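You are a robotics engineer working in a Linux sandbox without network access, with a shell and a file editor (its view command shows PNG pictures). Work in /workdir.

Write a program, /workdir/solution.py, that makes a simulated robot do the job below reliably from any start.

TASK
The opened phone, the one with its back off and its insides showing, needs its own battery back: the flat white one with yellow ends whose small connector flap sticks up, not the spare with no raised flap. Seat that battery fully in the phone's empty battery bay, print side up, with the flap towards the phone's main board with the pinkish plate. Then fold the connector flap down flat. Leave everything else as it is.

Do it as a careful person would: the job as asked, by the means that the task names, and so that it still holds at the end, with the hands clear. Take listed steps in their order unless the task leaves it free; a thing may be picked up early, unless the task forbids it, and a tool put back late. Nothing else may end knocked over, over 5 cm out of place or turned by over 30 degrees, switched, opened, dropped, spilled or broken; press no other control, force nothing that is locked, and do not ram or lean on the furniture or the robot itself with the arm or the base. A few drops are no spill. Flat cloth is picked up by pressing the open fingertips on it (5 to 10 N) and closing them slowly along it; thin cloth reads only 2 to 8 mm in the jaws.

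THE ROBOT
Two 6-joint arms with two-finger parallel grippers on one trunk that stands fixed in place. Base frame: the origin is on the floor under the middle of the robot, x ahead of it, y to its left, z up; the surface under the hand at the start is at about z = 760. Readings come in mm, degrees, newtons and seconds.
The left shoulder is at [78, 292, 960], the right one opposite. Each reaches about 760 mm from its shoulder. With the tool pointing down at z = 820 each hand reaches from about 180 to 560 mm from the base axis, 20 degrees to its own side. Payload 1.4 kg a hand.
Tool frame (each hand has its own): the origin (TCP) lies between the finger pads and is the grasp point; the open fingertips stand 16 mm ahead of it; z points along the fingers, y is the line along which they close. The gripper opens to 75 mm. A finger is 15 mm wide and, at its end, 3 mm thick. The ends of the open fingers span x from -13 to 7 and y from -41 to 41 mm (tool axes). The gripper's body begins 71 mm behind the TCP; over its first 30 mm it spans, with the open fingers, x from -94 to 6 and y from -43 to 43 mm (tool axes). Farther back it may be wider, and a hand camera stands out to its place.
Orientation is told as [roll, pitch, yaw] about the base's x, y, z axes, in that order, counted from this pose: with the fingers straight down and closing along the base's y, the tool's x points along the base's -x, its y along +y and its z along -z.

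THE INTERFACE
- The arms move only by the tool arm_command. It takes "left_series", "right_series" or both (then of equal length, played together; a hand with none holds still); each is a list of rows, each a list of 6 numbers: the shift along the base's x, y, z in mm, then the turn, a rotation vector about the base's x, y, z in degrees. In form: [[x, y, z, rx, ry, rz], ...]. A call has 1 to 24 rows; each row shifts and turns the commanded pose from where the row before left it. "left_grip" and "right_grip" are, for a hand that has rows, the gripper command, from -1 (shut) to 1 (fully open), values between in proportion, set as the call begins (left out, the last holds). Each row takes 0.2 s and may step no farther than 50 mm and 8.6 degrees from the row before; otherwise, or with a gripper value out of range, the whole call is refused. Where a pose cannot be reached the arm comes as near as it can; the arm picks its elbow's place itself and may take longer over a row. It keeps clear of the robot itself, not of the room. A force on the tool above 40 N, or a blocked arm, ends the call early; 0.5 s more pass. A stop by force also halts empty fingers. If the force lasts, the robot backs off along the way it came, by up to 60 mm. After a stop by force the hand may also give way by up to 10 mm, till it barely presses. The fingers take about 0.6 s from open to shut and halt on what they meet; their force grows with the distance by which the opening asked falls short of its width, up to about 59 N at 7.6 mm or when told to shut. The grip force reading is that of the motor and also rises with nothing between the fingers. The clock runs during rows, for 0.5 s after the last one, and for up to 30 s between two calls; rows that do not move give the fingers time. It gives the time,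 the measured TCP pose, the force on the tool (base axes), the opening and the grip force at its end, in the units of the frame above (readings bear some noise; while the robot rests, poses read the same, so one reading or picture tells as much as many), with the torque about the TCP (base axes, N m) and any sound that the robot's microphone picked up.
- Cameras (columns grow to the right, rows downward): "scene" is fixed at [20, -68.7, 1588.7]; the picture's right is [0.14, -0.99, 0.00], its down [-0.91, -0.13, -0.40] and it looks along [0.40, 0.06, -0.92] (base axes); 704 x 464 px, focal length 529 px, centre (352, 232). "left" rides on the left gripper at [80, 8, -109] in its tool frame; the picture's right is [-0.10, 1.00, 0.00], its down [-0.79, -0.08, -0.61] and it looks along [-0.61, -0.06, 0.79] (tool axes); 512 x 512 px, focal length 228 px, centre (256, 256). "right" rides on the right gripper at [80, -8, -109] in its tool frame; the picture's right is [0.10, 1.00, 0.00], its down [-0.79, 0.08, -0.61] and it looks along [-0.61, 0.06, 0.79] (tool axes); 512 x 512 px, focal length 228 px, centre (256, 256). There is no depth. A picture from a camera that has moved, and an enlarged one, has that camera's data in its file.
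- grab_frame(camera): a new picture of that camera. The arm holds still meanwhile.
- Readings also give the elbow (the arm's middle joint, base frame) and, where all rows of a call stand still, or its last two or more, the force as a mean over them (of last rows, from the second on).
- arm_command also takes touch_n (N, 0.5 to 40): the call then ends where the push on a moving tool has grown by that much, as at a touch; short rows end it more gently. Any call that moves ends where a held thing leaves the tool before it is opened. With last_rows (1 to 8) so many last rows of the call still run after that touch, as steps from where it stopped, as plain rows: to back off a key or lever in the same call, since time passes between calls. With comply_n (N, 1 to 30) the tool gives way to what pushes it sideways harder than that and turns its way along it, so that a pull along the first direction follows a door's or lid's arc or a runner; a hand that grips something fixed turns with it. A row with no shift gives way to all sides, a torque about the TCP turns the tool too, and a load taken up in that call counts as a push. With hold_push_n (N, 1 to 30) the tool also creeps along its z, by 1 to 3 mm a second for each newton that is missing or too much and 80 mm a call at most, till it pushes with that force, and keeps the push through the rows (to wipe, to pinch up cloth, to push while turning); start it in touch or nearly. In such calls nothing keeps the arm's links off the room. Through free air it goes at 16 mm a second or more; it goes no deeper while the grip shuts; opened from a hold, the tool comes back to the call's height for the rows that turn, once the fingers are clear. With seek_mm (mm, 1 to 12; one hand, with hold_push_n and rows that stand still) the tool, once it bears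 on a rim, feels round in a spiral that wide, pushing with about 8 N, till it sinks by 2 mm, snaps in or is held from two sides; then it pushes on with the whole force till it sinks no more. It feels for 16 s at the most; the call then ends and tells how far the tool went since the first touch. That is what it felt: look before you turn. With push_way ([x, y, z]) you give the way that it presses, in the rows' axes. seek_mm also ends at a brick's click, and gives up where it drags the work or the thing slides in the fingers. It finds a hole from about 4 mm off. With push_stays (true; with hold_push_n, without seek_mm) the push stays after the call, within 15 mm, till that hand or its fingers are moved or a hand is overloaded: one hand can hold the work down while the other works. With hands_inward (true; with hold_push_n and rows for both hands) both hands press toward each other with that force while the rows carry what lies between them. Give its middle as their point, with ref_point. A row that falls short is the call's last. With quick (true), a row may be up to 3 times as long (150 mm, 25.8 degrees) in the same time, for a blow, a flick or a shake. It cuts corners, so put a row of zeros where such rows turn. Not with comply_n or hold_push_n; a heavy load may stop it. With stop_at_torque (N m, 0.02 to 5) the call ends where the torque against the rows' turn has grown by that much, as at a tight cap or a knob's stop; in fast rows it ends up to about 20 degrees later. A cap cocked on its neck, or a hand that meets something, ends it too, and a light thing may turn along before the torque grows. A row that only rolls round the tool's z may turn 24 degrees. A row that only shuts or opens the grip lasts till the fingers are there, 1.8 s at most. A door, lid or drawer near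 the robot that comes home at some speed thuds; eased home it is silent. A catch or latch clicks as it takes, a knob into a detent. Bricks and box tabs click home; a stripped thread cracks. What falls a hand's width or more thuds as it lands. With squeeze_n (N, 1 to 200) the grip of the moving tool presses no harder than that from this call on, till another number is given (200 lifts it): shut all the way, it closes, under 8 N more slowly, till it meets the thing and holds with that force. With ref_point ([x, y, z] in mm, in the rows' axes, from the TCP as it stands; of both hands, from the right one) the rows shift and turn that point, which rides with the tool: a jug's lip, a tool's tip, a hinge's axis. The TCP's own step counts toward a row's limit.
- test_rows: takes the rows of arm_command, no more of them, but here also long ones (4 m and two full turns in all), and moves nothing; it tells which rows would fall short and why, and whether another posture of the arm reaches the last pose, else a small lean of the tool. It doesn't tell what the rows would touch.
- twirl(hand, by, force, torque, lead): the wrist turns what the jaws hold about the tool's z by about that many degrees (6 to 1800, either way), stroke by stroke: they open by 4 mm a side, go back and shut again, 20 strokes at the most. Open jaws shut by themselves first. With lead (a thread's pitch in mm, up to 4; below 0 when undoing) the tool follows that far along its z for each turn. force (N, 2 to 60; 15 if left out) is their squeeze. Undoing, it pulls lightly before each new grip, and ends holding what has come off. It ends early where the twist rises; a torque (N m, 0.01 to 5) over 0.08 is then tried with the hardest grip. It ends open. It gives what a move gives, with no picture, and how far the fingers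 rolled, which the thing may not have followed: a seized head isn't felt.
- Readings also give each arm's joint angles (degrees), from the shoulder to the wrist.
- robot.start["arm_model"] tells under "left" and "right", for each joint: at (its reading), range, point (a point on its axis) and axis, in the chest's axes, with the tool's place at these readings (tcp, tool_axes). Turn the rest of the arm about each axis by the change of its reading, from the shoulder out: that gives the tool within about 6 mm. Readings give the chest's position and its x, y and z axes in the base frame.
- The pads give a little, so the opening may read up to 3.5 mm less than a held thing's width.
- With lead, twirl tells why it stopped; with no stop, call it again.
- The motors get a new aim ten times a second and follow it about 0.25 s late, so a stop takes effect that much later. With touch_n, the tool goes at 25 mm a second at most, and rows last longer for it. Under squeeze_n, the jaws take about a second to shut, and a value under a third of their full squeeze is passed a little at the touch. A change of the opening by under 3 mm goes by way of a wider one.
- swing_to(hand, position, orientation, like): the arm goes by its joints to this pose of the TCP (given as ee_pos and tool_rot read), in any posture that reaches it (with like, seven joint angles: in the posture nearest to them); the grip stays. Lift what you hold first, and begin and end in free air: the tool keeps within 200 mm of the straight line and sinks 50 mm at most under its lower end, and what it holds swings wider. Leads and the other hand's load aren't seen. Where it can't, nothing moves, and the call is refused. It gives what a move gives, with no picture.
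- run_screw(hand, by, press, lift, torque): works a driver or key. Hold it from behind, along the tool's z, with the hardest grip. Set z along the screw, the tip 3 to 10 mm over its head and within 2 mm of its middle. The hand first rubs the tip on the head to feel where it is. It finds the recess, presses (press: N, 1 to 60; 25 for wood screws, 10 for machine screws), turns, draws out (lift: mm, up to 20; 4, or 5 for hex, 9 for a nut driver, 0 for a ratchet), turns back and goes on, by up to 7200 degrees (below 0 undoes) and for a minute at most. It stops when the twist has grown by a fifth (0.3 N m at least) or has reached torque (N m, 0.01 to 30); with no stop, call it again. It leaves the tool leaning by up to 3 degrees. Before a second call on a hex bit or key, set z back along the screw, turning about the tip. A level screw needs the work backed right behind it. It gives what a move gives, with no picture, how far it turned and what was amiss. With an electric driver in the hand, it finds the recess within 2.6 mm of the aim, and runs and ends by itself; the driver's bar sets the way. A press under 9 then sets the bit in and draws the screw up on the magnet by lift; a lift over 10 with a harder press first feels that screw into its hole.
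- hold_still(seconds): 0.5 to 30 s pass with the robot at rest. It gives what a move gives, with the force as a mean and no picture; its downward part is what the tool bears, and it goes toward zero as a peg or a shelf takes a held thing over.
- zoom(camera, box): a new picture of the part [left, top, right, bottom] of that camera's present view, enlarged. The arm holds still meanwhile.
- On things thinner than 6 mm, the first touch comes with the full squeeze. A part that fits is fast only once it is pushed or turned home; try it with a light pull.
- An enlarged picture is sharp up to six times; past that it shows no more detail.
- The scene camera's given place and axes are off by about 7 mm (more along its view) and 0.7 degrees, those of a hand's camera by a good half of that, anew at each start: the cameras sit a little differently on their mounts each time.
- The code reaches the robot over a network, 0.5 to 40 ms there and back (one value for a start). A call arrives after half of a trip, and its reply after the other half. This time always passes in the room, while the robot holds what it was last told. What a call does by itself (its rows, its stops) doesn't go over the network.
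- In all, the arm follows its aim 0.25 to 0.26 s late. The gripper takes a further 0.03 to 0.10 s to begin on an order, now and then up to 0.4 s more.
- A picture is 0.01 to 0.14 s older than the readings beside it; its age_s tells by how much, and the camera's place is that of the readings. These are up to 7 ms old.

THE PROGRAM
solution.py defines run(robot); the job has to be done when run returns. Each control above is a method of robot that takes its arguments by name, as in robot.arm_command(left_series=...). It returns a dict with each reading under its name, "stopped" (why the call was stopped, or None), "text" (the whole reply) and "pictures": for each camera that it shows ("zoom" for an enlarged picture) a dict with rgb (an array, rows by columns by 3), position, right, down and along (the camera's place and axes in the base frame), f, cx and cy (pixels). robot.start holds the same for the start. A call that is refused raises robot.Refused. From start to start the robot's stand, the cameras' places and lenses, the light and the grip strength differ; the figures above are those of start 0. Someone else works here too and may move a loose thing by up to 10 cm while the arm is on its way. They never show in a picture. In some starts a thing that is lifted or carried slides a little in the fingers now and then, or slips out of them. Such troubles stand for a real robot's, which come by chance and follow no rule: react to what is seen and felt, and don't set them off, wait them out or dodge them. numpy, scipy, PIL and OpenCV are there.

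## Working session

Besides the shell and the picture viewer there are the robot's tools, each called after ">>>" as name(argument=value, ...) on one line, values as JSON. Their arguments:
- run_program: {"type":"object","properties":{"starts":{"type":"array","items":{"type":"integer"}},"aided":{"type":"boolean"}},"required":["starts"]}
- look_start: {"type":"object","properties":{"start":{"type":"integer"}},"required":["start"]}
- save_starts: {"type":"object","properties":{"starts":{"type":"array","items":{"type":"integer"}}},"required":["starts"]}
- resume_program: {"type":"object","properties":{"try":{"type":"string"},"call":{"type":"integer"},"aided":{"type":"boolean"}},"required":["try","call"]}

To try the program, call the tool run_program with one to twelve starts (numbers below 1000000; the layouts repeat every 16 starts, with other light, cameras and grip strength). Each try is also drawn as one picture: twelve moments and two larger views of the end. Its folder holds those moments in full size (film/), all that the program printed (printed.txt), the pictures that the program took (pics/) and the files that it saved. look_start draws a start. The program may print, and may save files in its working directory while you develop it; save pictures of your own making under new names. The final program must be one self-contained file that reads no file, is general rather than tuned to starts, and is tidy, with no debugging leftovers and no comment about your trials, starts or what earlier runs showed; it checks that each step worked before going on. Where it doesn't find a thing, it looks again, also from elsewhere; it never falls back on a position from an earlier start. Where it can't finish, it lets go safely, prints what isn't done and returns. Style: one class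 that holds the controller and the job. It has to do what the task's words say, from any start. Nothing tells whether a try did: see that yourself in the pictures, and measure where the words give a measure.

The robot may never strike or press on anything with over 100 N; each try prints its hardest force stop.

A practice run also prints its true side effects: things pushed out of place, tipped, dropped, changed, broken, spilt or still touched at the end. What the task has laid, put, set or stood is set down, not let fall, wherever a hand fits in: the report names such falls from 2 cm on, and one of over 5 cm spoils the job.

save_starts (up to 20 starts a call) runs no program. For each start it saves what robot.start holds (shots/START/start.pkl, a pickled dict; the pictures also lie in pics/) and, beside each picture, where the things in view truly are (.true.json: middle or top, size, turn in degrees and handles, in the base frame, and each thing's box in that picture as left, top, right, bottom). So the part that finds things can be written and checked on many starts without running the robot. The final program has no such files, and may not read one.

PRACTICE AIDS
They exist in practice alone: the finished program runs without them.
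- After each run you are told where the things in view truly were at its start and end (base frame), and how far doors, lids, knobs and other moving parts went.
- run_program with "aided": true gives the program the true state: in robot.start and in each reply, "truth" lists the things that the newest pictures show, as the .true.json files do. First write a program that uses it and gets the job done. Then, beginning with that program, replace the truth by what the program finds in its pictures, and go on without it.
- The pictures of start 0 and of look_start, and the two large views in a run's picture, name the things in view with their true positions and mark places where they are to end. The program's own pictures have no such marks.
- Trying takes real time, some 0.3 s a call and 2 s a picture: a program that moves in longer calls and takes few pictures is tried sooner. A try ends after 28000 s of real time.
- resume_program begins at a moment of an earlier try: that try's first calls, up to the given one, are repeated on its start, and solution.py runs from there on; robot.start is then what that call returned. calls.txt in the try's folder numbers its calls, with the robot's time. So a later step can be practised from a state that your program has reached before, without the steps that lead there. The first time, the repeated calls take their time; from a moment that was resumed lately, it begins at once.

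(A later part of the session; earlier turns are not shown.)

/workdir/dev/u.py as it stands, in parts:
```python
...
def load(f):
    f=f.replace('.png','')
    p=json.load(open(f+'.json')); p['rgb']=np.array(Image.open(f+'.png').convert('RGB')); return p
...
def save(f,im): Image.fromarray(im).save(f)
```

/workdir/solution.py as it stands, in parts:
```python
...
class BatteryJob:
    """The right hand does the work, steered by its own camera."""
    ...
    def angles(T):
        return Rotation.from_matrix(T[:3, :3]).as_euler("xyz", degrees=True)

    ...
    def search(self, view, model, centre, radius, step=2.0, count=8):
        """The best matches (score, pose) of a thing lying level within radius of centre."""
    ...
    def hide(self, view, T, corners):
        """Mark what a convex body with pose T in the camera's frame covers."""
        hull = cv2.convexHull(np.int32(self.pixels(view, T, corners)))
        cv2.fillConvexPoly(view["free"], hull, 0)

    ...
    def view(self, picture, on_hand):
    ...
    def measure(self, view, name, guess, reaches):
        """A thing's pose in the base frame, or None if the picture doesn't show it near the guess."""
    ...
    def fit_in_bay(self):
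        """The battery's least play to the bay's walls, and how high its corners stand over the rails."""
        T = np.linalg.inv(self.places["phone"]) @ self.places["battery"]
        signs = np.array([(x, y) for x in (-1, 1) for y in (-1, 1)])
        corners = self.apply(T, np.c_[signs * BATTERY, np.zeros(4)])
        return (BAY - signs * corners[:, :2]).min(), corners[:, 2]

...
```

>>> run_program(starts=[31008,42121,53234,64347,75460,86573,97686,108799,119907,131018,142140,153262])

```text
start 31008: the program ran to its end; ended at 103 s after 101 calls; force stops 0; side effects: none; picture: runs/022_start31008/film.png
truly, at the start (base frame, mm): opened phone middle [300.0, -13.0, 766.0], turned -101.0 degrees; solder reel middle [375.0, 233.0, 778.0], turned -90.0 degrees; dark blue phone middle [453.0, -192.0, 903.0], turned -120.0 degrees; sleeved phone display middle [464.0, 207.0, 782.0], turned -147.0 degrees; black USB plug middle [421.0, 263.0, 765.0], turned 55.0 degrees; steel shim middle [407.0, 267.0, 761.0], turned -89.0 degrees; thin blue wire middle [492.0, 147.0, 773.0]; multimeter hold button middle [321.0, -258.0, 799.0], slid to -0.0 (shut 0.0, open 2.0); heat tape roll middle [447.0, 261.0, 766.0], turned -90.0 degrees; multimeter dial middle [291.0, -275.0, 801.0], turned to 0.0 degrees (shut 0.0, open 225.0); red tape liner middle [465.0, 84.0, 762.0], turned -160.0 degrees; glue tube cap middle [273.0, -186.0, 772.0], turned -171.0 degrees; red spares box middle [506.0, 186.0, 769.0], turned -142.0 degrees; multimeter light button middle [318.0, -297.0, 799.0], slid to -0.0 (shut 0.0, open 2.0); screen glue tube middle [338.0, -175.0, 771.0], turned -171.0 degrees; black test probe middle [334.0, -229.0, 769.0], turned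 179.0 degrees
truly, at the end (base frame, mm): opened phone middle [304.0, -14.0, 766.0], turned -101.0 degrees; battery connector middle [315.0, 26.0, 771.0], turned to -0.1 degrees (shut 0.0, open 70.0); multimeter dial middle [291.0, -275.0, 801.0], turned to 0.0 degrees (shut 0.0, open 225.0); multimeter hold button middle [321.0, -258.0, 799.0], slid to -0.0 (shut 0.0, open 2.0); dark blue phone middle [453.0, -192.0, 903.0], turned -120.0 degrees; multimeter light button middle [318.0, -297.0, 799.0], slid to -0.0 (shut 0.0, open 2.0); black test lead middle [213.0, -262.0, 787.0]; multimeter middle [297.0, -276.0, 787.0], turned -95.0 degrees; solder reel middle [375.0, 233.0, 778.0], turned -90.0 degrees; glue tube cap middle [273.0, -186.0, 772.0], turned -171.0 degrees; black test probe middle [334.0, -229.0, 769.0], turned 179.0 degrees; left mouse button middle [290.0, -335.0, 786.0], turned to -0.0 degrees (shut 0.0, open 1.0); screen glue tube middle [338.0, -175.0, 771.0], turned -171.0 degrees; red test probe middle [354.0, -208.0, 766.0], turned -160.0 degrees; mouse wheel middle [295.0, -345.0, 782.0], turned to 0.0 degrees (shut 0.0, open 360.0); right mouse button middle [292.0, -357.0, 786.0], turned to -0.0 degrees (shut 0.0, open 1.0)
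truly, parts that move: multimeter hold button slides from 0 (shut) to 2 (open) mm: -0 at the start, -0 to -0 on the way, -0 at the end; multimeter dial turns from 0 (shut) to 225 (open) degrees: 0 at the start, 0 to 0 on the way, 0 at the end; multimeter light button slides from 0 (shut) to 2 (open) mm: -0 at the start, -0 to -0 on the way, -0 at the end; left mouse button turns from 0 (shut) to 1 (open) degrees: -0 at the start, -0 to -0 on the way, -0 at the end; mouse wheel turns from 0 (shut) to 360 (open) degrees: 0 at the start, 0 to 0 on the way, 0 at the end; right mouse button turns from 0 (shut) to 1 (open) degrees: -0 at the start, -0 to -0 on the way, -0 at the end; battery connector turns from 0 (shut) to 70 (open) degrees: 40 at the start, -0.1 to 40 on the way, -0.1 at the end; opened phone volume button slides from 0 (shut) to 1 (open) mm: -0 at the start, -0 to -0 on the way, -0 at the end
The battery is seated and its flap lies flat.

start 42121: the program ran to its end; ended at 180 s after 175 calls; force stops 0; side effects: none; picture: runs/022_start42121/film.png
truly, at the start (base frame, mm): opened phone middle [300.0, -13.0, 766.0], turned -101.0 degrees; battery connector middle [493.0, -25.0, 788.0], turned to 40.0 degrees (shut 0.0, open 70.0); dark blue phone middle [453.0, -192.0, 903.0], turned -120.0 degrees; phone stand middle [456.0, -194.0, 835.0], turned -120.0 degrees; screen glue tube middle [338.0, -175.0, 771.0], turned -171.0 degrees; multimeter hold button middle [321.0, -258.0, 799.0], slid to -0.0 (shut 0.0, open 2.0); looped white cable middle [383.0, -106.0, 770.0]; flux tin middle [399.0, -116.0, 768.0], turned -90.0 degrees; red test probe middle [354.0, -208.0, 766.0], turned -160.0 degrees; brass nozzle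 middle [378.0, -218.0, 766.0], turned -134.0 degrees; black test probe middle [334.0, -229.0, 769.0], turned 179.0 degrees; red needle pick middle [435.0, -123.0, 765.0], turned -147.0 degrees; glue tube cap middle [273.0, -186.0, 772.0], turned -171.0 degrees; multimeter dial middle [291.0, -275.0, 801.0], turned to 0.0 degrees (shut 0.0, open 225.0); yellow jumper wire spool middle [405.0, -242.0, 769.0], turned -90.0 degrees; small black battery middle [459.0, -153.0, 768.0], turned -106.0 degrees
truly, at the end (base frame, mm): opened phone middle [300.0, -13.0, 766.0], turned -101.0 degrees; battery connector middle [311.0, 27.0, 771.0], turned to -0.1 degrees (shut 0.0, open 70.0); multimeter dial middle [291.0, -275.0, 801.0], turned to 0.0 degrees (shut 0.0, open 225.0); dark blue phone middle [453.0, -192.0, 903.0], turned -120.0 degrees; multimeter hold button middle [321.0, -258.0, 799.0], slid to -0.0 (shut 0.0, open 2.0); multimeter light button middle [318.0, -297.0, 799.0], slid to -0.0 (shut 0.0, open 2.0); black test lead middle [213.0, -262.0, 787.0]; multimeter middle [297.0, -276.0, 787.0], turned -95.0 degrees; glue tube cap middle [273.0, -186.0, 772.0], turned -171.0 degrees; solder reel middle [375.0, 233.0, 778.0], turned -90.0 degrees; black test probe middle [334.0, -229.0, 769.0], turned 179.0 degrees; left mouse button middle [290.0, -335.0, 786.0], turned to -0.0 degrees (shut 0.0, open 1.0); screen glue tube middle [338.0, -175.0, 771.0], turned -171.0 degrees; red test probe middle [354.0, -208.0, 766.0], turned -160.0 degrees; mouse wheel middle [295.0, -345.0, 782.0], turned to 0.0 degrees (shut 0.0, open 360.0); steel shim middle [407.0, 267.0, 761.0], turned -89.0 degrees
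truly, parts that move: battery connector turns from 0 (shut) to 70 (open) degrees: 40 at the start, -0.1 to 40 on the way, -0.1 at the end; multimeter hold button slides from 0 (shut) to 2 (open) mm: -0 at the start, -0 to -0 on the way, -0 at the end; multimeter dial turns from 0 (shut) to 225 (open) degrees: 0 at the start, 0 to 0 on the way, 0 at the end; multimeter light button slides from 0 (shut) to 2 (open) mm: -0 at the start, -0 to -0 on the way, -0 at the end; left mouse button turns from 0 (shut) to 1 (open) degrees: -0 at the start, -0 to -0 on the way, -0 at the end; mouse wheel turns from 0 (shut) to 360 (open) degrees: 0 at the start, 0 to 0 on the way, 0 at the end; right mouse button turns from 0 (shut) to 1 (open) degrees: -0 at the start, -0 to -0 on the way, -0 at the end; opened phone volume button slides from 0 (shut) to 1 (open) mm: -0 at the start, -0 to -0 on the way, -0 at the end
The battery slipped out of the fingers.
The battery slipped out of the fingers.
The battery slipped out of the fingers.
The battery is seated and its flap lies flat.

start 53234: the program ran to its end; ended at 104 s after 98 calls; force stops 0; side effects: none; picture: runs/022_start53234/film.png
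truly, at the start (base frame, mm): opened phone middle [350.0, 37.0, 766.0], turned -101.0 degrees; battery connector middle [543.0, 25.0, 788.0], turned to 40.0 degrees (shut 0.0, open 70.0); dark blue phone middle [503.0, -142.0, 903.0], turned -120.0 degrees; solder reel middle [425.0, 283.0, 778.0], turned -90.0 degrees; multimeter dial middle [341.0, -225.0, 801.0], turned to 0.0 degrees (shut 0.0, open 225.0); multimeter hold button middle [371.0, -208.0, 799.0], slid to -0.0 (shut 0.0, open 2.0); glue tube cap middle [323.0, -136.0, 772.0], turned -171.0 degrees; black test lead middle [263.0, -212.0, 787.0]; multimeter light button middle [368.0, -247.0, 799.0], slid to -0.0 (shut 0.0, open 2.0); black test probe middle [384.0, -179.0, 769.0], turned 179.0 degrees; multimeter middle [347.0, -226.0, 787.0], turned -95.0 degrees; screen glue tube middle [388.0, -125.0, 771.0], turned -171.0 degrees; red test probe middle [404.0, -158.0, 766.0], turned -160.0 degrees; sleeved phone display middle [514.0, 257.0, 782.0], turned -147.0 degrees; steel shim middle [457.0, 317.0, 761.0], turned -89.0 degrees; black USB plug middle [471.0, 313.0, 765.0], turned 55.0 degrees
truly, at the end (base frame, mm): opened phone middle [350.0, 37.0, 766.0], turned -101.0 degrees; battery connector middle [361.0, 77.0, 771.0], turned to 0.0 degrees (shut 0.0, open 70.0); black test lead middle [263.0, -212.0, 787.0]; multimeter dial middle [341.0, -225.0, 801.0], turned to 0.0 degrees (shut 0.0, open 225.0); multimeter light button middle [368.0, -247.0, 799.0], slid to -0.0 (shut 0.0, open 2.0); multimeter hold button middle [371.0, -208.0, 799.0], slid to -0.0 (shut 0.0, open 2.0); left mouse button middle [340.0, -285.0, 786.0], turned to -0.0 degrees (shut 0.0, open 1.0); multimeter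 middle [347.0, -226.0, 787.0], turned -95.0 degrees; mouse wheel middle [345.0, -295.0, 782.0], turned to 0.0 degrees (shut 0.0, open 360.0); right mouse button middle [342.0, -307.0, 786.0], turned to -0.0 degrees (shut 0.0, open 1.0); computer mouse middle [317.0, -299.0, 777.0], turned -83.0 degrees; glue tube cap middle [323.0, -136.0, 772.0], turned -171.0 degrees; solder reel middle [425.0, 283.0, 778.0], turned -90.0 degrees; black test probe middle [384.0, -179.0, 769.0], turned 179.0 degrees; dark blue phone middle [503.0, -142.0, 903.0], turned -120.0 degrees; red test probe middle [404.0, -158.0, 766.0], turned -160.0 degrees
truly, parts that move: battery connector turns from 0 (shut) to 70 (open) degrees: 40 at the start, 0 to 40 on the way, 0 at the end; multimeter dial turns from 0 (shut) to 225 (open) degrees: 0 at the start, 0 to 0 on the way, 0 at the end; multimeter hold button slides from 0 (shut) to 2 (open) mm: -0 at the start, -0 to -0 on the way, -0 at the end; multimeter light button slides from 0 (shut) to 2 (open) mm: -0 at the start, -0 to -0 on the way, -0 at the end; left mouse button turns from 0 (shut) to 1 (open) degrees: -0 at the start, -0 to -0 on the way, -0 at the end; mouse wheel turns from 0 (shut) to 360 (open) degrees: 0 at the start, 0 to 0 on the way, 0 at the end; right mouse button turns from 0 (shut) to 1 (open) degrees: -0 at the start, -0 to -0 on the way, -0 at the end; opened phone volume button slides from 0 (shut) to 1 (open) mm: -0 at the start, -0 to -0 on the way, -0 at the end
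The battery is seated and its flap lies flat.

start 64347: the program ran to its end; ended at 107 s after 101 calls; force stops 0; side effects: none; picture: runs/022_start64347/film.png
truly, at the start (base frame, mm): opened phone middle [350.0, 37.0, 766.0], turned -101.0 degrees; battery connector middle [543.0, 25.0, 788.0], turned to 40.0 degrees (shut 0.0, open 70.0); glue tube cap middle [323.0, -136.0, 772.0], turned -171.0 degrees; screen glue tube middle [388.0, -125.0, 771.0], turned -171.0 degrees; multimeter hold button middle [371.0, -208.0, 799.0], slid to -0.0 (shut 0.0, open 2.0); dark blue phone middle [503.0, -142.0, 903.0], turned -120.0 degrees; multimeter dial middle [341.0, -225.0, 801.0], turned to 0.0 degrees (shut 0.0, open 225.0); black test probe middle [384.0, -179.0, 769.0], turned 179.0 degrees; red test probe middle [404.0, -158.0, 766.0], turned -160.0 degrees; looped white cable middle [433.0, -56.0, 770.0]; black test lead middle [263.0, -212.0, 787.0]; flux tin middle [449.0, -66.0, 768.0], turned -90.0 degrees; multimeter middle [348.0, -225.0, 787.0], turned -95.0 degrees; multimeter light button middle [368.0, -247.0, 799.0], slid to -0.0 (shut 0.0, open 2.0); brass nozzle middle [428.0, -168.0, 766.0], turned -134.0 degrees; red rubber work mat middle [389.0, 35.0, 761.0], turned -90.0 degrees
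truly, at the end (base frame, mm): opened phone middle [350.0, 37.0, 766.0], turned -101.0 degrees; battery connector middle [361.0, 77.0, 771.0], turned to -0.3 degrees (shut 0.0, open 70.0); black test lead middle [263.0, -212.0, 787.0]; multimeter dial middle [341.0, -225.0, 801.0], turned to 0.0 degrees (shut 0.0, open 225.0); multimeter hold button middle [371.0, -208.0, 799.0], slid to -0.0 (shut 0.0, open 2.0); multimeter light button middle [368.0, -247.0, 799.0], slid to -0.0 (shut 0.0, open 2.0); multimeter middle [348.0, -225.0, 787.0], turned -95.0 degrees; left mouse button middle [340.0, -285.0, 786.0], turned to -0.0 degrees (shut 0.0, open 1.0); mouse wheel middle [345.0, -295.0, 782.0], turned to 0.0 degrees (shut 0.0, open 360.0); right mouse button middle [342.0, -307.0, 786.0], turned to -0.0 degrees (shut 0.0, open 1.0); computer mouse middle [317.0, -299.0, 777.0], turned -83.0 degrees; glue tube cap middle [323.0, -136.0, 772.0], turned -171.0 degrees; solder reel middle [424.0, 283.0, 778.0], turned -90.0 degrees; black test probe middle [384.0, -179.0, 769.0], turned 179.0 degrees; dark blue phone middle [503.0, -142.0, 903.0], turned -120.0 degrees; red test probe middle [404.0, -158.0, 766.0], turned -160.0 degrees
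truly, parts that move: battery connector turns from 0 (shut) to 70 (open) degrees: 40 at the start, -0.4 to 40 on the way, -0.3 at the end; multimeter hold button slides from 0 (shut) to 2 (open) mm: -0 at the start, -0 to -0 on the way, -0 at the end; multimeter dial turns from 0 (shut) to 225 (open) degrees: 0 at the start, 0 to 0 on the way, 0 at the end; multimeter light button slides from 0 (shut) to 2 (open) mm: -0 at the start, -0 to -0 on the way, -0 at the end; left mouse button turns from 0 (shut) to 1 (open) degrees: -0 at the start, -0 to -0 on the way, -0 at the end; mouse wheel turns from 0 (shut) to 360 (open) degrees: 0 at the start, 0 to 0 on the way, 0 at the end; right mouse button turns from 0 (shut) to 1 (open) degrees: -0 at the start, -0 to -0 on the way, -0 at the end; opened phone power button slides from 0 (shut) to 1 (open) mm: -0 at the start, -0 to -0 on the way, -0 at the end
The battery is seated and its flap lies flat.

start 75460: the program ran to its end; ended at 216 s after 231 calls; force stops 0; side effects: none; picture: runs/022_start75460/film.png
truly, at the start (base frame, mm): opened phone middle [300.0, 37.0, 766.0], turned -101.0 degrees; opened phone volume button middle [270.0, 81.0, 766.0], slid to -0.0 (shut 0.0, open 1.0); dark blue phone middle [453.0, -142.0, 903.0], turned -120.0 degrees; screen film middle [301.0, 42.0, 762.0], turned -101.0 degrees; glue tube cap middle [273.0, -136.0, 772.0], turned -171.0 degrees; red rubber work mat middle [339.0, 35.0, 761.0], turned -90.0 degrees; multimeter hold button middle [321.0, -208.0, 799.0], slid to -0.0 (shut 0.0, open 2.0); multimeter dial middle [291.0, -225.0, 801.0], turned to 0.0 degrees (shut 0.0, open 225.0); screen glue tube middle [338.0, -125.0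, 771.0], turned -171.0 degrees; black test lead middle [213.0, -212.0, 787.0]; red hook probe middle [447.0, 81.0, 768.0], turned -100.0 degrees; black test probe middle [334.0, -179.0, 769.0], turned 179.0 degrees; red test probe middle [354.0, -158.0, 766.0], turned -160.0 degrees; white phone battery middle [447.0, 15.0, 781.0], turned -164.0 degrees; looped white cable middle [383.0, -56.0, 770.0]; multimeter middle [297.0, -226.0, 787.0], turned -95.0 degrees
truly, at the end (base frame, mm): opened phone middle [302.0, 42.0, 766.0], turned -100.0 degrees; battery connector middle [311.0, 82.0, 771.0], turned to -0.1 degrees (shut 0.0, open 70.0); multimeter dial middle [291.0, -225.0, 801.0], turned to 0.0 degrees (shut 0.0, open 225.0); multimeter hold button middle [321.0, -208.0, 799.0], slid to -0.0 (shut 0.0, open 2.0); multimeter light button middle [318.0, -247.0, 799.0], slid to -0.0 (shut 0.0, open 2.0); black test lead middle [213.0, -212.0, 787.0]; dark blue phone middle [453.0, -142.0, 903.0], turned -120.0 degrees; multimeter middle [297.0, -226.0, 787.0], turned -95.0 degrees; solder reel middle [375.0, 283.0, 778.0], turned -90.0 degrees; left mouse button middle [290.0, -285.0, 786.0], turned to -0.0 degrees (shut 0.0, open 1.0); mouse wheel middle [295.0, -295.0, 782.0], turned to 0.0 degrees (shut 0.0, open 360.0); right mouse button middle [292.0, -307.0, 786.0], turned to -0.0 degrees (shut 0.0, open 1.0); black test probe middle [334.0, -179.0, 769.0], turned 179.0 degrees; computer mouse middle [267.0, -299.0, 777.0], turned -83.0 degrees; glue tube cap middle [273.0, -136.0, 772.0], turned -171.0 degrees; red test probe middle [354.0, -158.0, 766.0], turned -160.0 degrees
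truly, parts that move: opened phone volume button slides from 0 (shut) to 1 (open) mm: -0 at the start, -0 to -0 on the way, -0 at the end; multimeter hold button slides from 0 (shut) to 2 (open) mm: -0 at the start, -0 to -0 on the way, -0 at the end; multimeter dial turns from 0 (shut) to 225 (open) degrees: 0 at the start, 0 to 0 on the way, 0 at the end; multimeter light button slides from 0 (shut) to 2 (open) mm: -0 at the start, -0 to -0 on the way, -0 at the end; left mouse button turns from 0 (shut) to 1 (open) degrees: -0 at the start, -0 to -0 on the way, -0 at the end; mouse wheel turns from 0 (shut) to 360 (open) degrees: 0 at the start, 0 to 0 on the way, 0 at the end; right mouse button turns from 0 (shut) to 1 (open) degrees: -0 at the start, -0 to -0 on the way, -0 at the end; battery connector turns from 0 (shut) to 70 (open) degrees: 40 at the start, -0.1 to 40 on the way, -0.1 at the end
The battery slipped out of the fingers.
The battery is seated and its flap lies flat.

start 86573: the program ran to its end; ended at 108 s after 102 calls; force stops 0; side effects: none; picture: runs/022_start86573/film.png
truly, at the start (base frame, mm): opened phone middle [350.0, 37.0, 766.0], turned -101.0 degrees; glue tube cap middle [323.0, -136.0, 772.0], turned -171.0 degrees; dark blue phone middle [503.0, -142.0, 903.0], turned -120.0 degrees; multimeter hold button middle [371.0, -208.0, 799.0], slid to -0.0 (shut 0.0, open 2.0); multimeter dial middle [341.0, -225.0, 801.0], turned to 0.0 degrees (shut 0.0, open 225.0); screen glue tube middle [388.0, -125.0, 771.0], turned -171.0 degrees; black test lead middle [263.0, -212.0, 787.0]; black test probe middle [384.0, -179.0, 769.0], turned 179.0 degrees; red test probe middle [404.0, -158.0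, 766.0], turned -160.0 degrees; multimeter middle [347.0, -226.0, 787.0], turned -95.0 degrees; looped white cable middle [433.0, -56.0, 770.0]; multimeter light button middle [368.0, -247.0, 799.0], slid to -0.0 (shut 0.0, open 2.0); flux tin middle [449.0, -66.0, 768.0], turned -90.0 degrees; brass nozzle middle [428.0, -168.0, 766.0], turned -134.0 degrees; screen film middle [351.0, 42.0, 762.0], turned -101.0 degrees; phone stand middle [506.0, -144.0, 835.0], turned -120.0 degrees
truly, at the end (base frame, mm): opened phone middle [350.0, 37.0, 766.0], turned -101.0 degrees; battery connector middle [361.0, 77.0, 771.0], turned to -0.3 degrees (shut 0.0, open 70.0); black test lead middle [263.0, -212.0, 787.0]; multimeter dial middle [341.0, -225.0, 801.0], turned to 0.0 degrees (shut 0.0, open 225.0); multimeter hold button middle [371.0, -208.0, 799.0], slid to -0.0 (shut 0.0, open 2.0); multimeter light button middle [368.0, -247.0, 799.0], slid to -0.0 (shut 0.0, open 2.0); multimeter middle [347.0, -226.0, 787.0], turned -95.0 degrees; left mouse button middle [340.0, -285.0, 786.0], turned to -0.0 degrees (shut 0.0, open 1.0); mouse wheel middle [345.0, -295.0, 782.0], turned to 0.0 degrees (shut 0.0, open 360.0); right mouse button middle [342.0, -307.0, 786.0], turned to -0.0 degrees (shut 0.0, open 1.0); glue tube cap middle [323.0, -136.0, 772.0], turned -171.0 degrees; computer mouse middle [317.0, -299.0, 777.0], turned -83.0 degrees; solder reel middle [425.0, 283.0, 778.0], turned -90.0 degrees; black test probe middle [384.0, -179.0, 769.0], turned 179.0 degrees; dark blue phone middle [503.0, -142.0, 903.0], turned -120.0 degrees; red test probe middle [404.0, -158.0, 766.0], turned -160.0 degrees
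truly, parts that move: multimeter hold button slides from 0 (shut) to 2 (open) mm: -0 at the start, -0 to -0 on the way, -0 at the end; multimeter dial turns from 0 (shut) to 225 (open) degrees: 0 at the start, 0 to 0 on the way, 0 at the end; multimeter light button slides from 0 (shut) to 2 (open) mm: -0 at the start, -0 to -0 on the way, -0 at the end; left mouse button turns from 0 (shut) to 1 (open) degrees: -0 at the start, -0 to -0 on the way, -0 at the end; mouse wheel turns from 0 (shut) to 360 (open) degrees: 0 at the start, 0 to 0 on the way, 0 at the end; right mouse button turns from 0 (shut) to 1 (open) degrees: -0 at the start, -0 to -0 on the way, -0 at the end; battery connector turns from 0 (shut) to 70 (open) degrees: 40 at the start, -0.3 to 40 on the way, -0.3 at the end; opened phone power button slides from 0 (shut) to 1 (open) mm: -0 at the start, -0 to -0 on the way, -0 at the end
The battery is seated and its flap lies flat.

start 97686: the program ran to its end; ended at 103 s after 102 calls; force stops 0; side effects: none; picture: runs/022_start97686/film.png
truly, at the start (base frame, mm): opened phone middle [300.0, -13.0, 766.0], turned -101.0 degrees; dark blue phone middle [453.0, -192.0, 903.0], turned -120.0 degrees; solder reel middle [375.0, 233.0, 778.0], turned -90.0 degrees; multimeter hold button middle [321.0, -258.0, 799.0], slid to -0.0 (shut 0.0, open 2.0); phone stand middle [456.0, -194.0, 835.0], turned -120.0 degrees; sleeved phone display middle [464.0, 207.0, 782.0], turned -147.0 degrees; multimeter dial middle [291.0, -275.0, 801.0], turned to 0.0 degrees (shut 0.0, open 225.0); screen glue tube middle [338.0, -175.0, 771.0], turned -171.0 degrees; black test probe middle [334.0, -229.0, 769.0], turned 179.0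 degrees; multimeter light button middle [318.0, -297.0, 799.0], slid to -0.0 (shut 0.0, open 2.0); red test probe middle [354.0, -208.0, 766.0], turned -160.0 degrees; brass nozzle middle [378.0, -218.0, 766.0], turned -134.0 degrees; glue tube cap middle [273.0, -186.0, 772.0], turned -171.0 degrees; black USB plug middle [421.0, 263.0, 765.0], turned 55.0 degrees; thin blue wire middle [492.0, 147.0, 773.0]; multimeter middle [297.0, -276.0, 787.0], turned -95.0 degrees
truly, at the end (base frame, mm): opened phone middle [300.0, -13.0, 766.0], turned -101.0 degrees; battery connector middle [311.0, 27.0, 771.0], turned to -0.2 degrees (shut 0.0, open 70.0); multimeter dial middle [291.0, -275.0, 801.0], turned to 0.0 degrees (shut 0.0, open 225.0); multimeter hold button middle [321.0, -258.0, 799.0], slid to -0.0 (shut 0.0, open 2.0); dark blue phone middle [453.0, -192.0, 903.0], turned -120.0 degrees; black test lead middle [213.0, -262.0, 787.0]; multimeter light button middle [318.0, -297.0, 799.0], slid to -0.0 (shut 0.0, open 2.0); multimeter middle [297.0, -276.0, 787.0], turned -95.0 degrees; glue tube cap middle [273.0, -186.0, 772.0], turned -171.0 degrees; solder reel middle [375.0, 233.0, 778.0], turned -90.0 degrees; black test probe middle [334.0, -229.0, 769.0], turned 179.0 degrees; left mouse button middle [290.0, -335.0, 786.0], turned to -0.0 degrees (shut 0.0, open 1.0); screen glue tube middle [338.0, -175.0, 771.0], turned -171.0 degrees; red test probe middle [354.0, -208.0, 766.0], turned -160.0 degrees; mouse wheel middle [295.0, -345.0, 782.0], turned to 0.0 degrees (shut 0.0, open 360.0); right mouse button middle [292.0, -357.0, 786.0], turned to -0.0 degrees (shut 0.0, open 1.0)
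truly, parts that move: multimeter hold button slides from 0 (shut) to 2 (open) mm: -0 at the start, -0 to -0 on the way, -0 at the end; multimeter dial turns from 0 (shut) to 225 (open) degrees: 0 at the start, 0 to 0 on the way, 0 at the end; multimeter light button slides from 0 (shut) to 2 (open) mm: -0 at the start, -0 to -0 on the way, -0 at the end; left mouse button turns from 0 (shut) to 1 (open) degrees: -0 at the start, -0 to -0 on the way, -0 at the end; mouse wheel turns from 0 (shut) to 360 (open) degrees: 0 at the start, 0 to 0 on the way, 0 at the end; right mouse button turns from 0 (shut) to 1 (open) degrees: -0 at the start, -0 to -0 on the way, -0 at the end; battery connector turns from 0 (shut) to 70 (open) degrees: 40 at the start, -0.2 to 40 on the way, -0.2 at the end; opened phone volume button slides from 0 (shut) to 1 (open) mm: -0 at the start, -0 to -0 on the way, -0 at the end
The battery is seated and its flap lies flat.

start 108799: the program ran to its end; ended at 107 s after 102 calls; force stops 0; side effects: none; picture: runs/022_start108799/film.png
truly, at the start (base frame, mm): opened phone middle [350.0, 37.0, 766.0], turned -101.0 degrees; opened phone volume button middle [320.0, 81.0, 766.0], slid to -0.0 (shut 0.0, open 1.0); multimeter dial middle [341.0, -225.0, 801.0], turned to 0.0 degrees (shut 0.0, open 225.0); solder reel middle [425.0, 283.0, 778.0], turned -90.0 degrees; multimeter hold button middle [371.0, -208.0, 799.0], slid to -0.0 (shut 0.0, open 2.0); screen film middle [351.0, 42.0, 762.0], turned -101.0 degrees; black test lead middle [263.0, -212.0, 787.0]; red rubber work mat middle [389.0, 35.0, 761.0], turned -90.0 degrees; dark blue phone middle [503.0, -142.0, 903.0], turned -120.0 degrees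; glue tube cap middle [323.0, -136.0, 772.0], turned -171.0 degrees; multimeter light button middle [368.0, -247.0, 799.0], slid to -0.0 (shut 0.0, open 2.0); multimeter middle [347.0, -226.0, 787.0], turned -95.0 degrees; black test probe middle [384.0, -179.0, 769.0], turned 179.0 degrees; red hook probe middle [497.0, 81.0, 768.0], turned -100.0 degrees; red tape liner middle [515.0, 134.0, 762.0], turned -160.0 degrees; screen glue tube middle [388.0, -125.0, 771.0], turned -171.0 degrees
truly, at the end (base frame, mm): opened phone middle [350.0, 37.0, 766.0], turned -101.0 degrees; battery connector middle [361.0, 77.0, 771.0], turned to 0.0 degrees (shut 0.0, open 70.0); black test lead middle [263.0, -212.0, 787.0]; multimeter dial middle [341.0, -225.0, 801.0], turned to 0.0 degrees (shut 0.0, open 225.0); multimeter light button middle [368.0, -247.0, 799.0], slid to -0.0 (shut 0.0, open 2.0); multimeter hold button middle [371.0, -208.0, 799.0], slid to -0.0 (shut 0.0, open 2.0); left mouse button middle [340.0, -285.0, 786.0], turned to -0.0 degrees (shut 0.0, open 1.0); multimeter middle [347.0, -226.0, 787.0], turned -95.0 degrees; mouse wheel middle [345.0, -295.0, 782.0], turned to 0.0 degrees (shut 0.0, open 360.0); right mouse button middle [342.0, -307.0, 786.0], turned to -0.0 degrees (shut 0.0, open 1.0); computer mouse middle [317.0, -299.0, 777.0], turned -83.0 degrees; glue tube cap middle [323.0, -136.0, 772.0], turned -171.0 degrees; solder reel middle [425.0, 283.0, 778.0], turned -90.0 degrees; black test probe middle [384.0, -179.0, 769.0], turned 179.0 degrees; dark blue phone middle [503.0, -142.0, 903.0], turned -120.0 degrees; red test probe middle [404.0, -158.0, 766.0], turned -160.0 degrees
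truly, parts that move: opened phone volume button slides from 0 (shut) to 1 (open) mm: -0 at the start, -0 to -0 on the way, -0 at the end; multimeter dial turns from 0 (shut) to 225 (open) degrees: 0 at the start, 0 to 0 on the way, 0 at the end; multimeter hold button slides from 0 (shut) to 2 (open) mm: -0 at the start, -0 to -0 on the way, -0 at the end; multimeter light button slides from 0 (shut) to 2 (open) mm: -0 at the start, -0 to -0 on the way, -0 at the end; left mouse button turns from 0 (shut) to 1 (open) degrees: -0 at the start, -0 to -0 on the way, -0 at the end; mouse wheel turns from 0 (shut) to 360 (open) degrees: 0 at the start, 0 to 0 on the way, 0 at the end; right mouse button turns from 0 (shut) to 1 (open) degrees: -0 at the start, -0 to -0 on the way, -0 at the end; battery connector turns from 0 (shut) to 70 (open) degrees: 40 at the start, 0 to 40 on the way, 0 at the end
The battery is seated and its flap lies flat.

start 119907: the program ran to its end; ended at 110 s after 105 calls; force stops 0; side effects: none; picture: runs/022_start119907/film.png
truly, at the start (base frame, mm): opened phone middle [300.0, -13.0, 766.0], turned -101.0 degrees; battery connector middle [493.0, -25.0, 788.0], turned to 40.0 degrees (shut 0.0, open 70.0); dark blue phone middle [453.0, -192.0, 903.0], turned -120.0 degrees; phone stand middle [456.0, -194.0, 835.0], turned -120.0 degrees; solder reel middle [375.0, 233.0, 778.0], turned -90.0 degrees; multimeter hold button middle [321.0, -258.0, 799.0], slid to -0.0 (shut 0.0, open 2.0); screen glue tube middle [338.0, -175.0, 771.0], turned -171.0 degrees; sleeved phone display middle [464.0, 207.0, 782.0], turned -147.0 degrees; red test probe middle [354.0, -208.0, 766.0], turned -160.0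 degrees; looped white cable middle [383.0, -106.0, 770.0]; black test probe middle [334.0, -229.0, 769.0], turned 179.0 degrees; brass nozzle middle [378.0, -218.0, 766.0], turned -134.0 degrees; flux tin middle [399.0, -116.0, 768.0], turned -90.0 degrees; glue tube cap middle [273.0, -186.0, 772.0], turned -171.0 degrees; multimeter dial middle [291.0, -275.0, 801.0], turned to 0.0 degrees (shut 0.0, open 225.0); red needle pick middle [435.0, -123.0, 765.0], turned -147.0 degrees
truly, at the end (base frame, mm): opened phone middle [300.0, -13.0, 766.0], turned -101.0 degrees; battery connector middle [311.0, 27.0, 771.0], turned to -0.3 degrees (shut 0.0, open 70.0); multimeter dial middle [291.0, -275.0, 801.0], turned to 0.0 degrees (shut 0.0, open 225.0); dark blue phone middle [453.0, -192.0, 903.0], turned -120.0 degrees; multimeter hold button middle [321.0, -258.0, 799.0], slid to -0.0 (shut 0.0, open 2.0); black test lead middle [213.0, -262.0, 787.0]; multimeter light button middle [318.0, -297.0, 799.0], slid to -0.0 (shut 0.0, open 2.0); glue tube cap middle [273.0, -186.0, 772.0], turned -171.0 degrees; multimeter middle [297.0, -276.0, 787.0], turned -95.0 degrees; solder reel middle [375.0, 233.0, 778.0], turned -90.0 degrees; black test probe middle [334.0, -229.0, 769.0], turned 179.0 degrees; screen glue tube middle [338.0, -175.0, 771.0], turned -171.0 degrees; left mouse button middle [290.0, -335.0, 786.0], turned to -0.0 degrees (shut 0.0, open 1.0); red test probe middle [354.0, -208.0, 766.0], turned -160.0 degrees; steel shim middle [407.0, 267.0, 761.0], turned -89.0 degrees; mouse wheel middle [295.0, -345.0, 782.0], turned to 0.0 degrees (shut 0.0, open 360.0)
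truly, parts that move: battery connector turns from 0 (shut) to 70 (open) degrees: 40 at the start, -0.4 to 40 on the way, -0.3 at the end; multimeter hold button slides from 0 (shut) to 2 (open) mm: -0 at the start, -0 to -0 on the way, -0 at the end; multimeter dial turns from 0 (shut) to 225 (open) degrees: 0 at the start, 0 to 0 on the way, 0 at the end; multimeter light button slides from 0 (shut) to 2 (open) mm: -0 at the start, -0 to -0 on the way, -0 at the end; left mouse button turns from 0 (shut) to 1 (open) degrees: -0 at the start, -0 to -0 on the way, -0 at the end; mouse wheel turns from 0 (shut) to 360 (open) degrees: 0 at the start, 0 to 0 on the way, 0 at the end; opened phone volume button slides from 0 (shut) to 1 (open) mm: -0 at the start, -0 to -0 on the way, -0 at the end; opened phone power button slides from 0 (shut) to 1 (open) mm: -0 at the start, -0 to -0 on the way, -0 at the end
The battery is seated and its flap lies flat.

start 131018: the program ran to its end; ended at 133 s after 132 calls; force stops 0; side effects: none; picture: runs/022_start131018/film.png
truly, at the start (base frame, mm): opened phone middle [300.0, 37.0, 766.0], turned -101.0 degrees; battery connector middle [493.0, 25.0, 788.0], turned to 40.0 degrees (shut 0.0, open 70.0); dark blue phone middle [453.0, -142.0, 903.0], turned -120.0 degrees; screen glue tube middle [338.0, -125.0, 771.0], turned -171.0 degrees; multimeter hold button middle [321.0, -208.0, 799.0], slid to -0.0 (shut 0.0, open 2.0); glue tube cap middle [273.0, -136.0, 772.0], turned -171.0 degrees; looped white cable middle [383.0, -56.0, 770.0]; phone stand middle [456.0, -144.0, 835.0], turned -120.0 degrees; flux tin middle [399.0, -66.0, 768.0], turned -90.0 degrees; red test probe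 middle [354.0, -158.0, 766.0], turned -160.0 degrees; black test probe middle [334.0, -179.0, 769.0], turned 179.0 degrees; multimeter dial middle [291.0, -225.0, 801.0], turned to 0.0 degrees (shut 0.0, open 225.0); brass nozzle middle [378.0, -168.0, 766.0], turned -134.0 degrees; red needle pick middle [435.0, -73.0, 765.0], turned -147.0 degrees; multimeter light button middle [318.0, -247.0, 799.0], slid to -0.0 (shut 0.0, open 2.0); multimeter middle [298.0, -225.0, 787.0], turned -95.0 degrees
truly, at the end (base frame, mm): opened phone middle [300.0, 37.0, 766.0], turned -101.0 degrees; battery connector middle [313.0, 76.0, 771.0], turned to -0.3 degrees (shut 0.0, open 70.0); multimeter dial middle [291.0, -225.0, 801.0], turned to 0.0 degrees (shut 0.0, open 225.0); multimeter hold button middle [321.0, -208.0, 799.0], slid to -0.0 (shut 0.0, open 2.0); multimeter light button middle [318.0, -247.0, 799.0], slid to -0.0 (shut 0.0, open 2.0); black test lead middle [213.0, -212.0, 787.0]; multimeter middle [298.0, -225.0, 787.0], turned -95.0 degrees; left mouse button middle [290.0, -285.0, 786.0], turned to -0.0 degrees (shut 0.0, open 1.0); dark blue phone middle [453.0, -142.0, 903.0], turned -120.0 degrees; solder reel middle [374.0, 283.0, 778.0], turned -90.0 degrees; mouse wheel middle [295.0, -295.0, 782.0], turned to 0.0 degrees (shut 0.0, open 360.0); right mouse button middle [292.0, -307.0, 786.0], turned to -0.0 degrees (shut 0.0, open 1.0); black test probe middle [334.0, -179.0, 769.0], turned 179.0 degrees; computer mouse middle [267.0, -299.0, 777.0], turned -83.0 degrees; glue tube cap middle [273.0, -136.0, 772.0], turned -171.0 degrees; red test probe middle [354.0, -158.0, 766.0], turned -160.0 degrees
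truly, parts that move: battery connector turns from 0 (shut) to 70 (open) degrees: 40 at the start, -0.3 to 40 on the way, -0.3 at the end; multimeter hold button slides from 0 (shut) to 2 (open) mm: -0 at the start, -0 to -0 on the way, -0 at the end; multimeter dial turns from 0 (shut) to 225 (open) degrees: 0 at the start, 0 to 0 on the way, 0 at the end; multimeter light button slides from 0 (shut) to 2 (open) mm: -0 at the start, -0 to -0 on the way, -0 at the end; left mouse button turns from 0 (shut) to 1 (open) degrees: -0 at the start, -0 to -0 on the way, -0 at the end; mouse wheel turns from 0 (shut) to 360 (open) degrees: 0 at the start, 0 to 0 on the way, 0 at the end; right mouse button turns from 0 (shut) to 1 (open) degrees: -0 at the start, -0 to -0 on the way, -0 at the end; opened phone volume button slides from 0 (shut) to 1 (open) mm: -0 at the start, -0 to -0 on the way, -0 at the end
The battery slipped out of the fingers.
The battery is seated and its flap lies flat.

start 142140: the program ran to its end; ended at 135 s after 134 calls; force stops 0; side effects: none; picture: runs/022_start142140/film.png
truly, at the start (base frame, mm): opened phone middle [300.0, 37.0, 766.0], turned -101.0 degrees; battery connector middle [493.0, 25.0, 788.0], turned to 40.0 degrees (shut 0.0, open 70.0); dark blue phone middle [453.0, -142.0, 903.0], turned -120.0 degrees; multimeter hold button middle [321.0, -208.0, 799.0], slid to -0.0 (shut 0.0, open 2.0); screen glue tube middle [338.0, -125.0, 771.0], turned -171.0 degrees; solder reel middle [375.0, 283.0, 778.0], turned -90.0 degrees; glue tube cap middle [273.0, -136.0, 772.0], turned -171.0 degrees; multimeter dial middle [291.0, -225.0, 801.0], turned to 0.0 degrees (shut 0.0, open 225.0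); black test probe middle [334.0, -179.0, 769.0], turned 179.0 degrees; red test probe middle [354.0, -158.0, 766.0], turned -160.0 degrees; looped white cable middle [383.0, -56.0, 770.0]; phone stand middle [456.0, -144.0, 835.0], turned -120.0 degrees; flux tin middle [399.0, -66.0, 768.0], turned -90.0 degrees; brass nozzle middle [378.0, -168.0, 766.0], turned -134.0 degrees; multimeter light button middle [318.0, -247.0, 799.0], slid to -0.0 (shut 0.0, open 2.0); multimeter middle [297.0, -226.0, 787.0], turned -95.0 degrees
truly, at the end (base frame, mm): opened phone middle [300.0, 37.0, 766.0], turned -101.0 degrees; battery connector middle [311.0, 77.0, 771.0], turned to -0.1 degrees (shut 0.0, open 70.0); multimeter dial middle [291.0, -225.0, 801.0], turned to 0.0 degrees (shut 0.0, open 225.0); multimeter hold button middle [321.0, -208.0, 799.0], slid to -0.0 (shut 0.0, open 2.0); multimeter light button middle [318.0, -247.0, 799.0], slid to -0.0 (shut 0.0, open 2.0); black test lead middle [213.0, -212.0, 787.0]; dark blue phone middle [453.0, -142.0, 903.0], turned -120.0 degrees; multimeter middle [297.0, -226.0, 787.0], turned -95.0 degrees; solder reel middle [375.0, 283.0, 778.0], turned -90.0 degrees; left mouse button middle [290.0, -285.0, 786.0], turned to -0.0 degrees (shut 0.0, open 1.0); mouse wheel middle [295.0, -295.0, 782.0], turned to 0.0 degrees (shut 0.0, open 360.0); right mouse button middle [292.0, -307.0, 786.0], turned to -0.0 degrees (shut 0.0, open 1.0); black test probe middle [334.0, -179.0, 769.0], turned 179.0 degrees; computer mouse middle [267.0, -299.0, 777.0], turned -83.0 degrees; glue tube cap middle [273.0, -136.0, 772.0], turned -171.0 degrees; red test probe middle [354.0, -158.0, 766.0], turned -160.0 degrees
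truly, parts that move: battery connector turns from 0 (shut) to 70 (open) degrees: 40 at the start, -0.1 to 40 on the way, -0.1 at the end; multimeter hold button slides from 0 (shut) to 2 (open) mm: -0 at the start, -0 to -0 on the way, -0 at the end; multimeter dial turns from 0 (shut) to 225 (open) degrees: 0 at the start, 0 to 0 on the way, 0 at the end; multimeter light button slides from 0 (shut) to 2 (open) mm: -0 at the start, -0 to -0 on the way, -0 at the end; left mouse button turns from 0 (shut) to 1 (open) degrees: -0 at the start, -0 to -0 on the way, -0 at the end; mouse wheel turns from 0 (shut) to 360 (open) degrees: 0 at the start, 0 to 0 on the way, 0 at the end; right mouse button turns from 0 (shut) to 1 (open) degrees: -0 at the start, -0 to -0 on the way, -0 at the end; opened phone volume button slides from 0 (shut) to 1 (open) mm: -0 at the start, -0 to -0 on the way, -0 at the end
The battery slipped out of the fingers.
The battery is seated and its flap lies flat.

start 153262: the program ran to its end; ended at 108 s after 103 calls; force stops 0; side effects: none; picture: runs/022_start153262/film.png
truly, at the start (base frame, mm): opened phone middle [350.0, 37.0, 766.0], turned -101.0 degrees; screen film middle [351.0, 42.0, 762.0], turned -101.0 degrees; red rubber work mat middle [389.0, 35.0, 761.0], turned -90.0 degrees; black test lead middle [263.0, -212.0, 787.0]; glue tube cap middle [323.0, -136.0, 772.0], turned -171.0 degrees; solder reel middle [424.0, 283.0, 778.0], turned -90.0 degrees; multimeter dial middle [341.0, -225.0, 801.0], turned to 0.0 degrees (shut 0.0, open 225.0); multimeter hold button middle [371.0, -208.0, 799.0], slid to -0.0 (shut 0.0, open 2.0); dark blue phone middle [503.0, -142.0, 903.0],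 turned -120.0 degrees; screen glue tube middle [388.0, -125.0, 771.0], turned -171.0 degrees; black test probe middle [384.0, -179.0, 769.0], turned 179.0 degrees; multimeter middle [348.0, -225.0, 787.0], turned -95.0 degrees; multimeter light button middle [368.0, -247.0, 799.0], slid to -0.0 (shut 0.0, open 2.0); red hook probe middle [497.0, 81.0, 768.0], turned -100.0 degrees; red test probe middle [404.0, -158.0, 766.0], turned -160.0 degrees; red tape liner middle [515.0, 134.0, 762.0], turned -160.0 degrees
truly, at the end (base frame, mm): opened phone middle [350.0, 37.0, 766.0], turned -101.0 degrees; battery connector middle [361.0, 77.0, 771.0], turned to -0.1 degrees (shut 0.0, open 70.0); black test lead middle [263.0, -212.0, 787.0]; multimeter dial middle [341.0, -225.0, 801.0], turned to 0.0 degrees (shut 0.0, open 225.0); multimeter hold button middle [371.0, -208.0, 799.0], slid to -0.0 (shut 0.0, open 2.0); multimeter light button middle [368.0, -247.0, 799.0], slid to -0.0 (shut 0.0, open 2.0); multimeter middle [348.0, -225.0, 787.0], turned -95.0 degrees; left mouse button middle [340.0, -285.0, 786.0], turned to -0.0 degrees (shut 0.0, open 1.0); mouse wheel middle [345.0, -295.0, 782.0], turned to 0.0 degrees (shut 0.0, open 360.0); right mouse button middle [342.0, -307.0, 786.0], turned to -0.0 degrees (shut 0.0, open 1.0); computer mouse middle [317.0, -299.0, 777.0], turned -83.0 degrees; glue tube cap middle [323.0, -136.0, 772.0], turned -171.0 degrees; solder reel middle [424.0, 283.0, 778.0], turned -90.0 degrees; black test probe middle [384.0, -179.0, 769.0], turned 179.0 degrees; dark blue phone middle [503.0, -142.0, 903.0], turned -120.0 degrees; red test probe middle [404.0, -158.0, 766.0], turned -160.0 degrees
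truly, parts that move: multimeter dial turns from 0 (shut) to 225 (open) degrees: 0 at the start, 0 to 0 on the way, 0 at the end; multimeter hold button slides from 0 (shut) to 2 (open) mm: -0 at the start, -0 to -0 on the way, -0 at the end; multimeter light button slides from 0 (shut) to 2 (open) mm: -0 at the start, -0 to -0 on the way, -0 at the end; left mouse button turns from 0 (shut) to 1 (open) degrees: -0 at the start, -0 to -0 on the way, -0 at the end; mouse wheel turns from 0 (shut) to 360 (open) degrees: 0 at the start, 0 to 0 on the way, 0 at the end; right mouse button turns from 0 (shut) to 1 (open) degrees: -0 at the start, -0 to -0 on the way, -0 at the end; battery connector turns from 0 (shut) to 70 (open) degrees: 40 at the start, -0.1 to 40 on the way, -0.1 at the end; opened phone volume button slides from 0 (shut) to 1 (open) mm: -0 at the start, -0 to -0 on the way, -0 at the end
The battery is seated and its flap lies flat.
```

```bash
cd /workdir; md5sum solution.py runs/022_start31008/solution.py; cat > dev/t9.py <<'E'
import sys,glob,json,numpy as np
sys.path.insert(0,'.')
import solution as S
from PIL import Image, ImageDraw
np.set_printoptions(precision=2,suppress=True,linewidth=200)
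class R: start={"right_ee_pos":[0,0,0],"right_tool_rot":[0,0,0],"right_finger_gap":0}
self=S.BatteryJob(R)
ds=sorted(glob.glob('runs/022_start*'),key=lambda d:int(d.split('start')[1]))
m=Image.new("RGB",(4*384,3*384))
for k,d in enumerate(ds):
    f=sorted(glob.glob(d+'/pics/*_zoom.png'))[-1]
    im=Image.open(f).convert('RGB'); j=json.load(open(f[:-4]+'.json'))
    v=self.view(dict(j,rgb=np.array(im)),False)
    P={}
    g=self.search(v,self.models['battery'],(325,10,772),100)[0][1]
    P['battery']=self.measure(v,'battery',g,(12,6))
    box=[(x,y,z) for x in (-44.7,44.7) for y in (-32.2,32.2) for z in (0,-S.THICKNESS)]
    self.hide(v,np.linalg.inv(v['camera'])@P['battery'],box)
    P['phone']=self.measure(v,'phone',P['battery'],(3,6))
    T=np.linalg.inv(P['phone'])@P['battery']; self.places=P
    print(d,T[:3,3],self.angles(T),self.fit_in_bay()[1])
    t=im.resize((384,384)); ImageDraw.Draw(t).text((4,4),d.split('start')[1],fill=(255,255,0)); m.paste(t,(k%4*384,k//4*384))
m.save('/tmp/end.png')
E
python3 dev/t9.py
```

```text
2b3a46c29ad7d219286cd924f3af7fa9  solution.py
2b3a46c29ad7d219286cd924f3af7fa9  runs/022_start31008/solution.py
runs/022_start31008 [ 0.25 -0.03 -0.14] [-0.2  -0.06  0.04] [-0.07 -0.29  0.01 -0.21]
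runs/022_start42121 [ 0.26 -0.04 -0.15] [-0.15 -0.03 -0.03] [-0.09 -0.25 -0.05 -0.21]
runs/022_start53234 [ 0.25 -0.01 -0.14] [-0.14 -0.08  0.01] [-0.12 -0.28  0.   -0.16]
runs/022_start64347 [ 0.25 -0.02 -0.12] [-0.13 -0.05  0.32] [-0.08 -0.23 -0.   -0.15]
runs/022_start75460 [ 0.24 -0.04 -0.13] [-0.18 -0.    0.4 ] [-0.04 -0.24 -0.03 -0.23]
runs/022_start86573 [ 0.25 -0.03 -0.11] [-0.1  -0.01  0.11] [-0.06 -0.17 -0.05 -0.16]
runs/022_start97686 [ 0.24 -0.01 -0.12] [-0.16 -0.07  0.3 ] [-0.09 -0.27  0.02 -0.16]
runs/022_start108799 [ 0.25 -0.06 -0.14] [-0.14 -0.07  0.13] [-0.12 -0.27 -0.02 -0.17]
runs/022_start119907 [ 0.27 -0.02 -0.15] [-0.24 -0.01  0.14] [-0.03 -0.29 -0.01 -0.27]
runs/022_start131018 [ 0.25 -0.05 -0.16] [-0.19 -0.03 -2.42] [-0.07 -0.29 -0.03 -0.24]
runs/022_start142140 [ 0.27 -0.06 -0.18] [-0.14  0.05  0.02] [-0.06 -0.21 -0.14 -0.3 ]
runs/022_start153262 [ 0.23 -0.11 -0.22] [0.05 0.04 0.12] [-0.21 -0.16 -0.28 -0.22]
```

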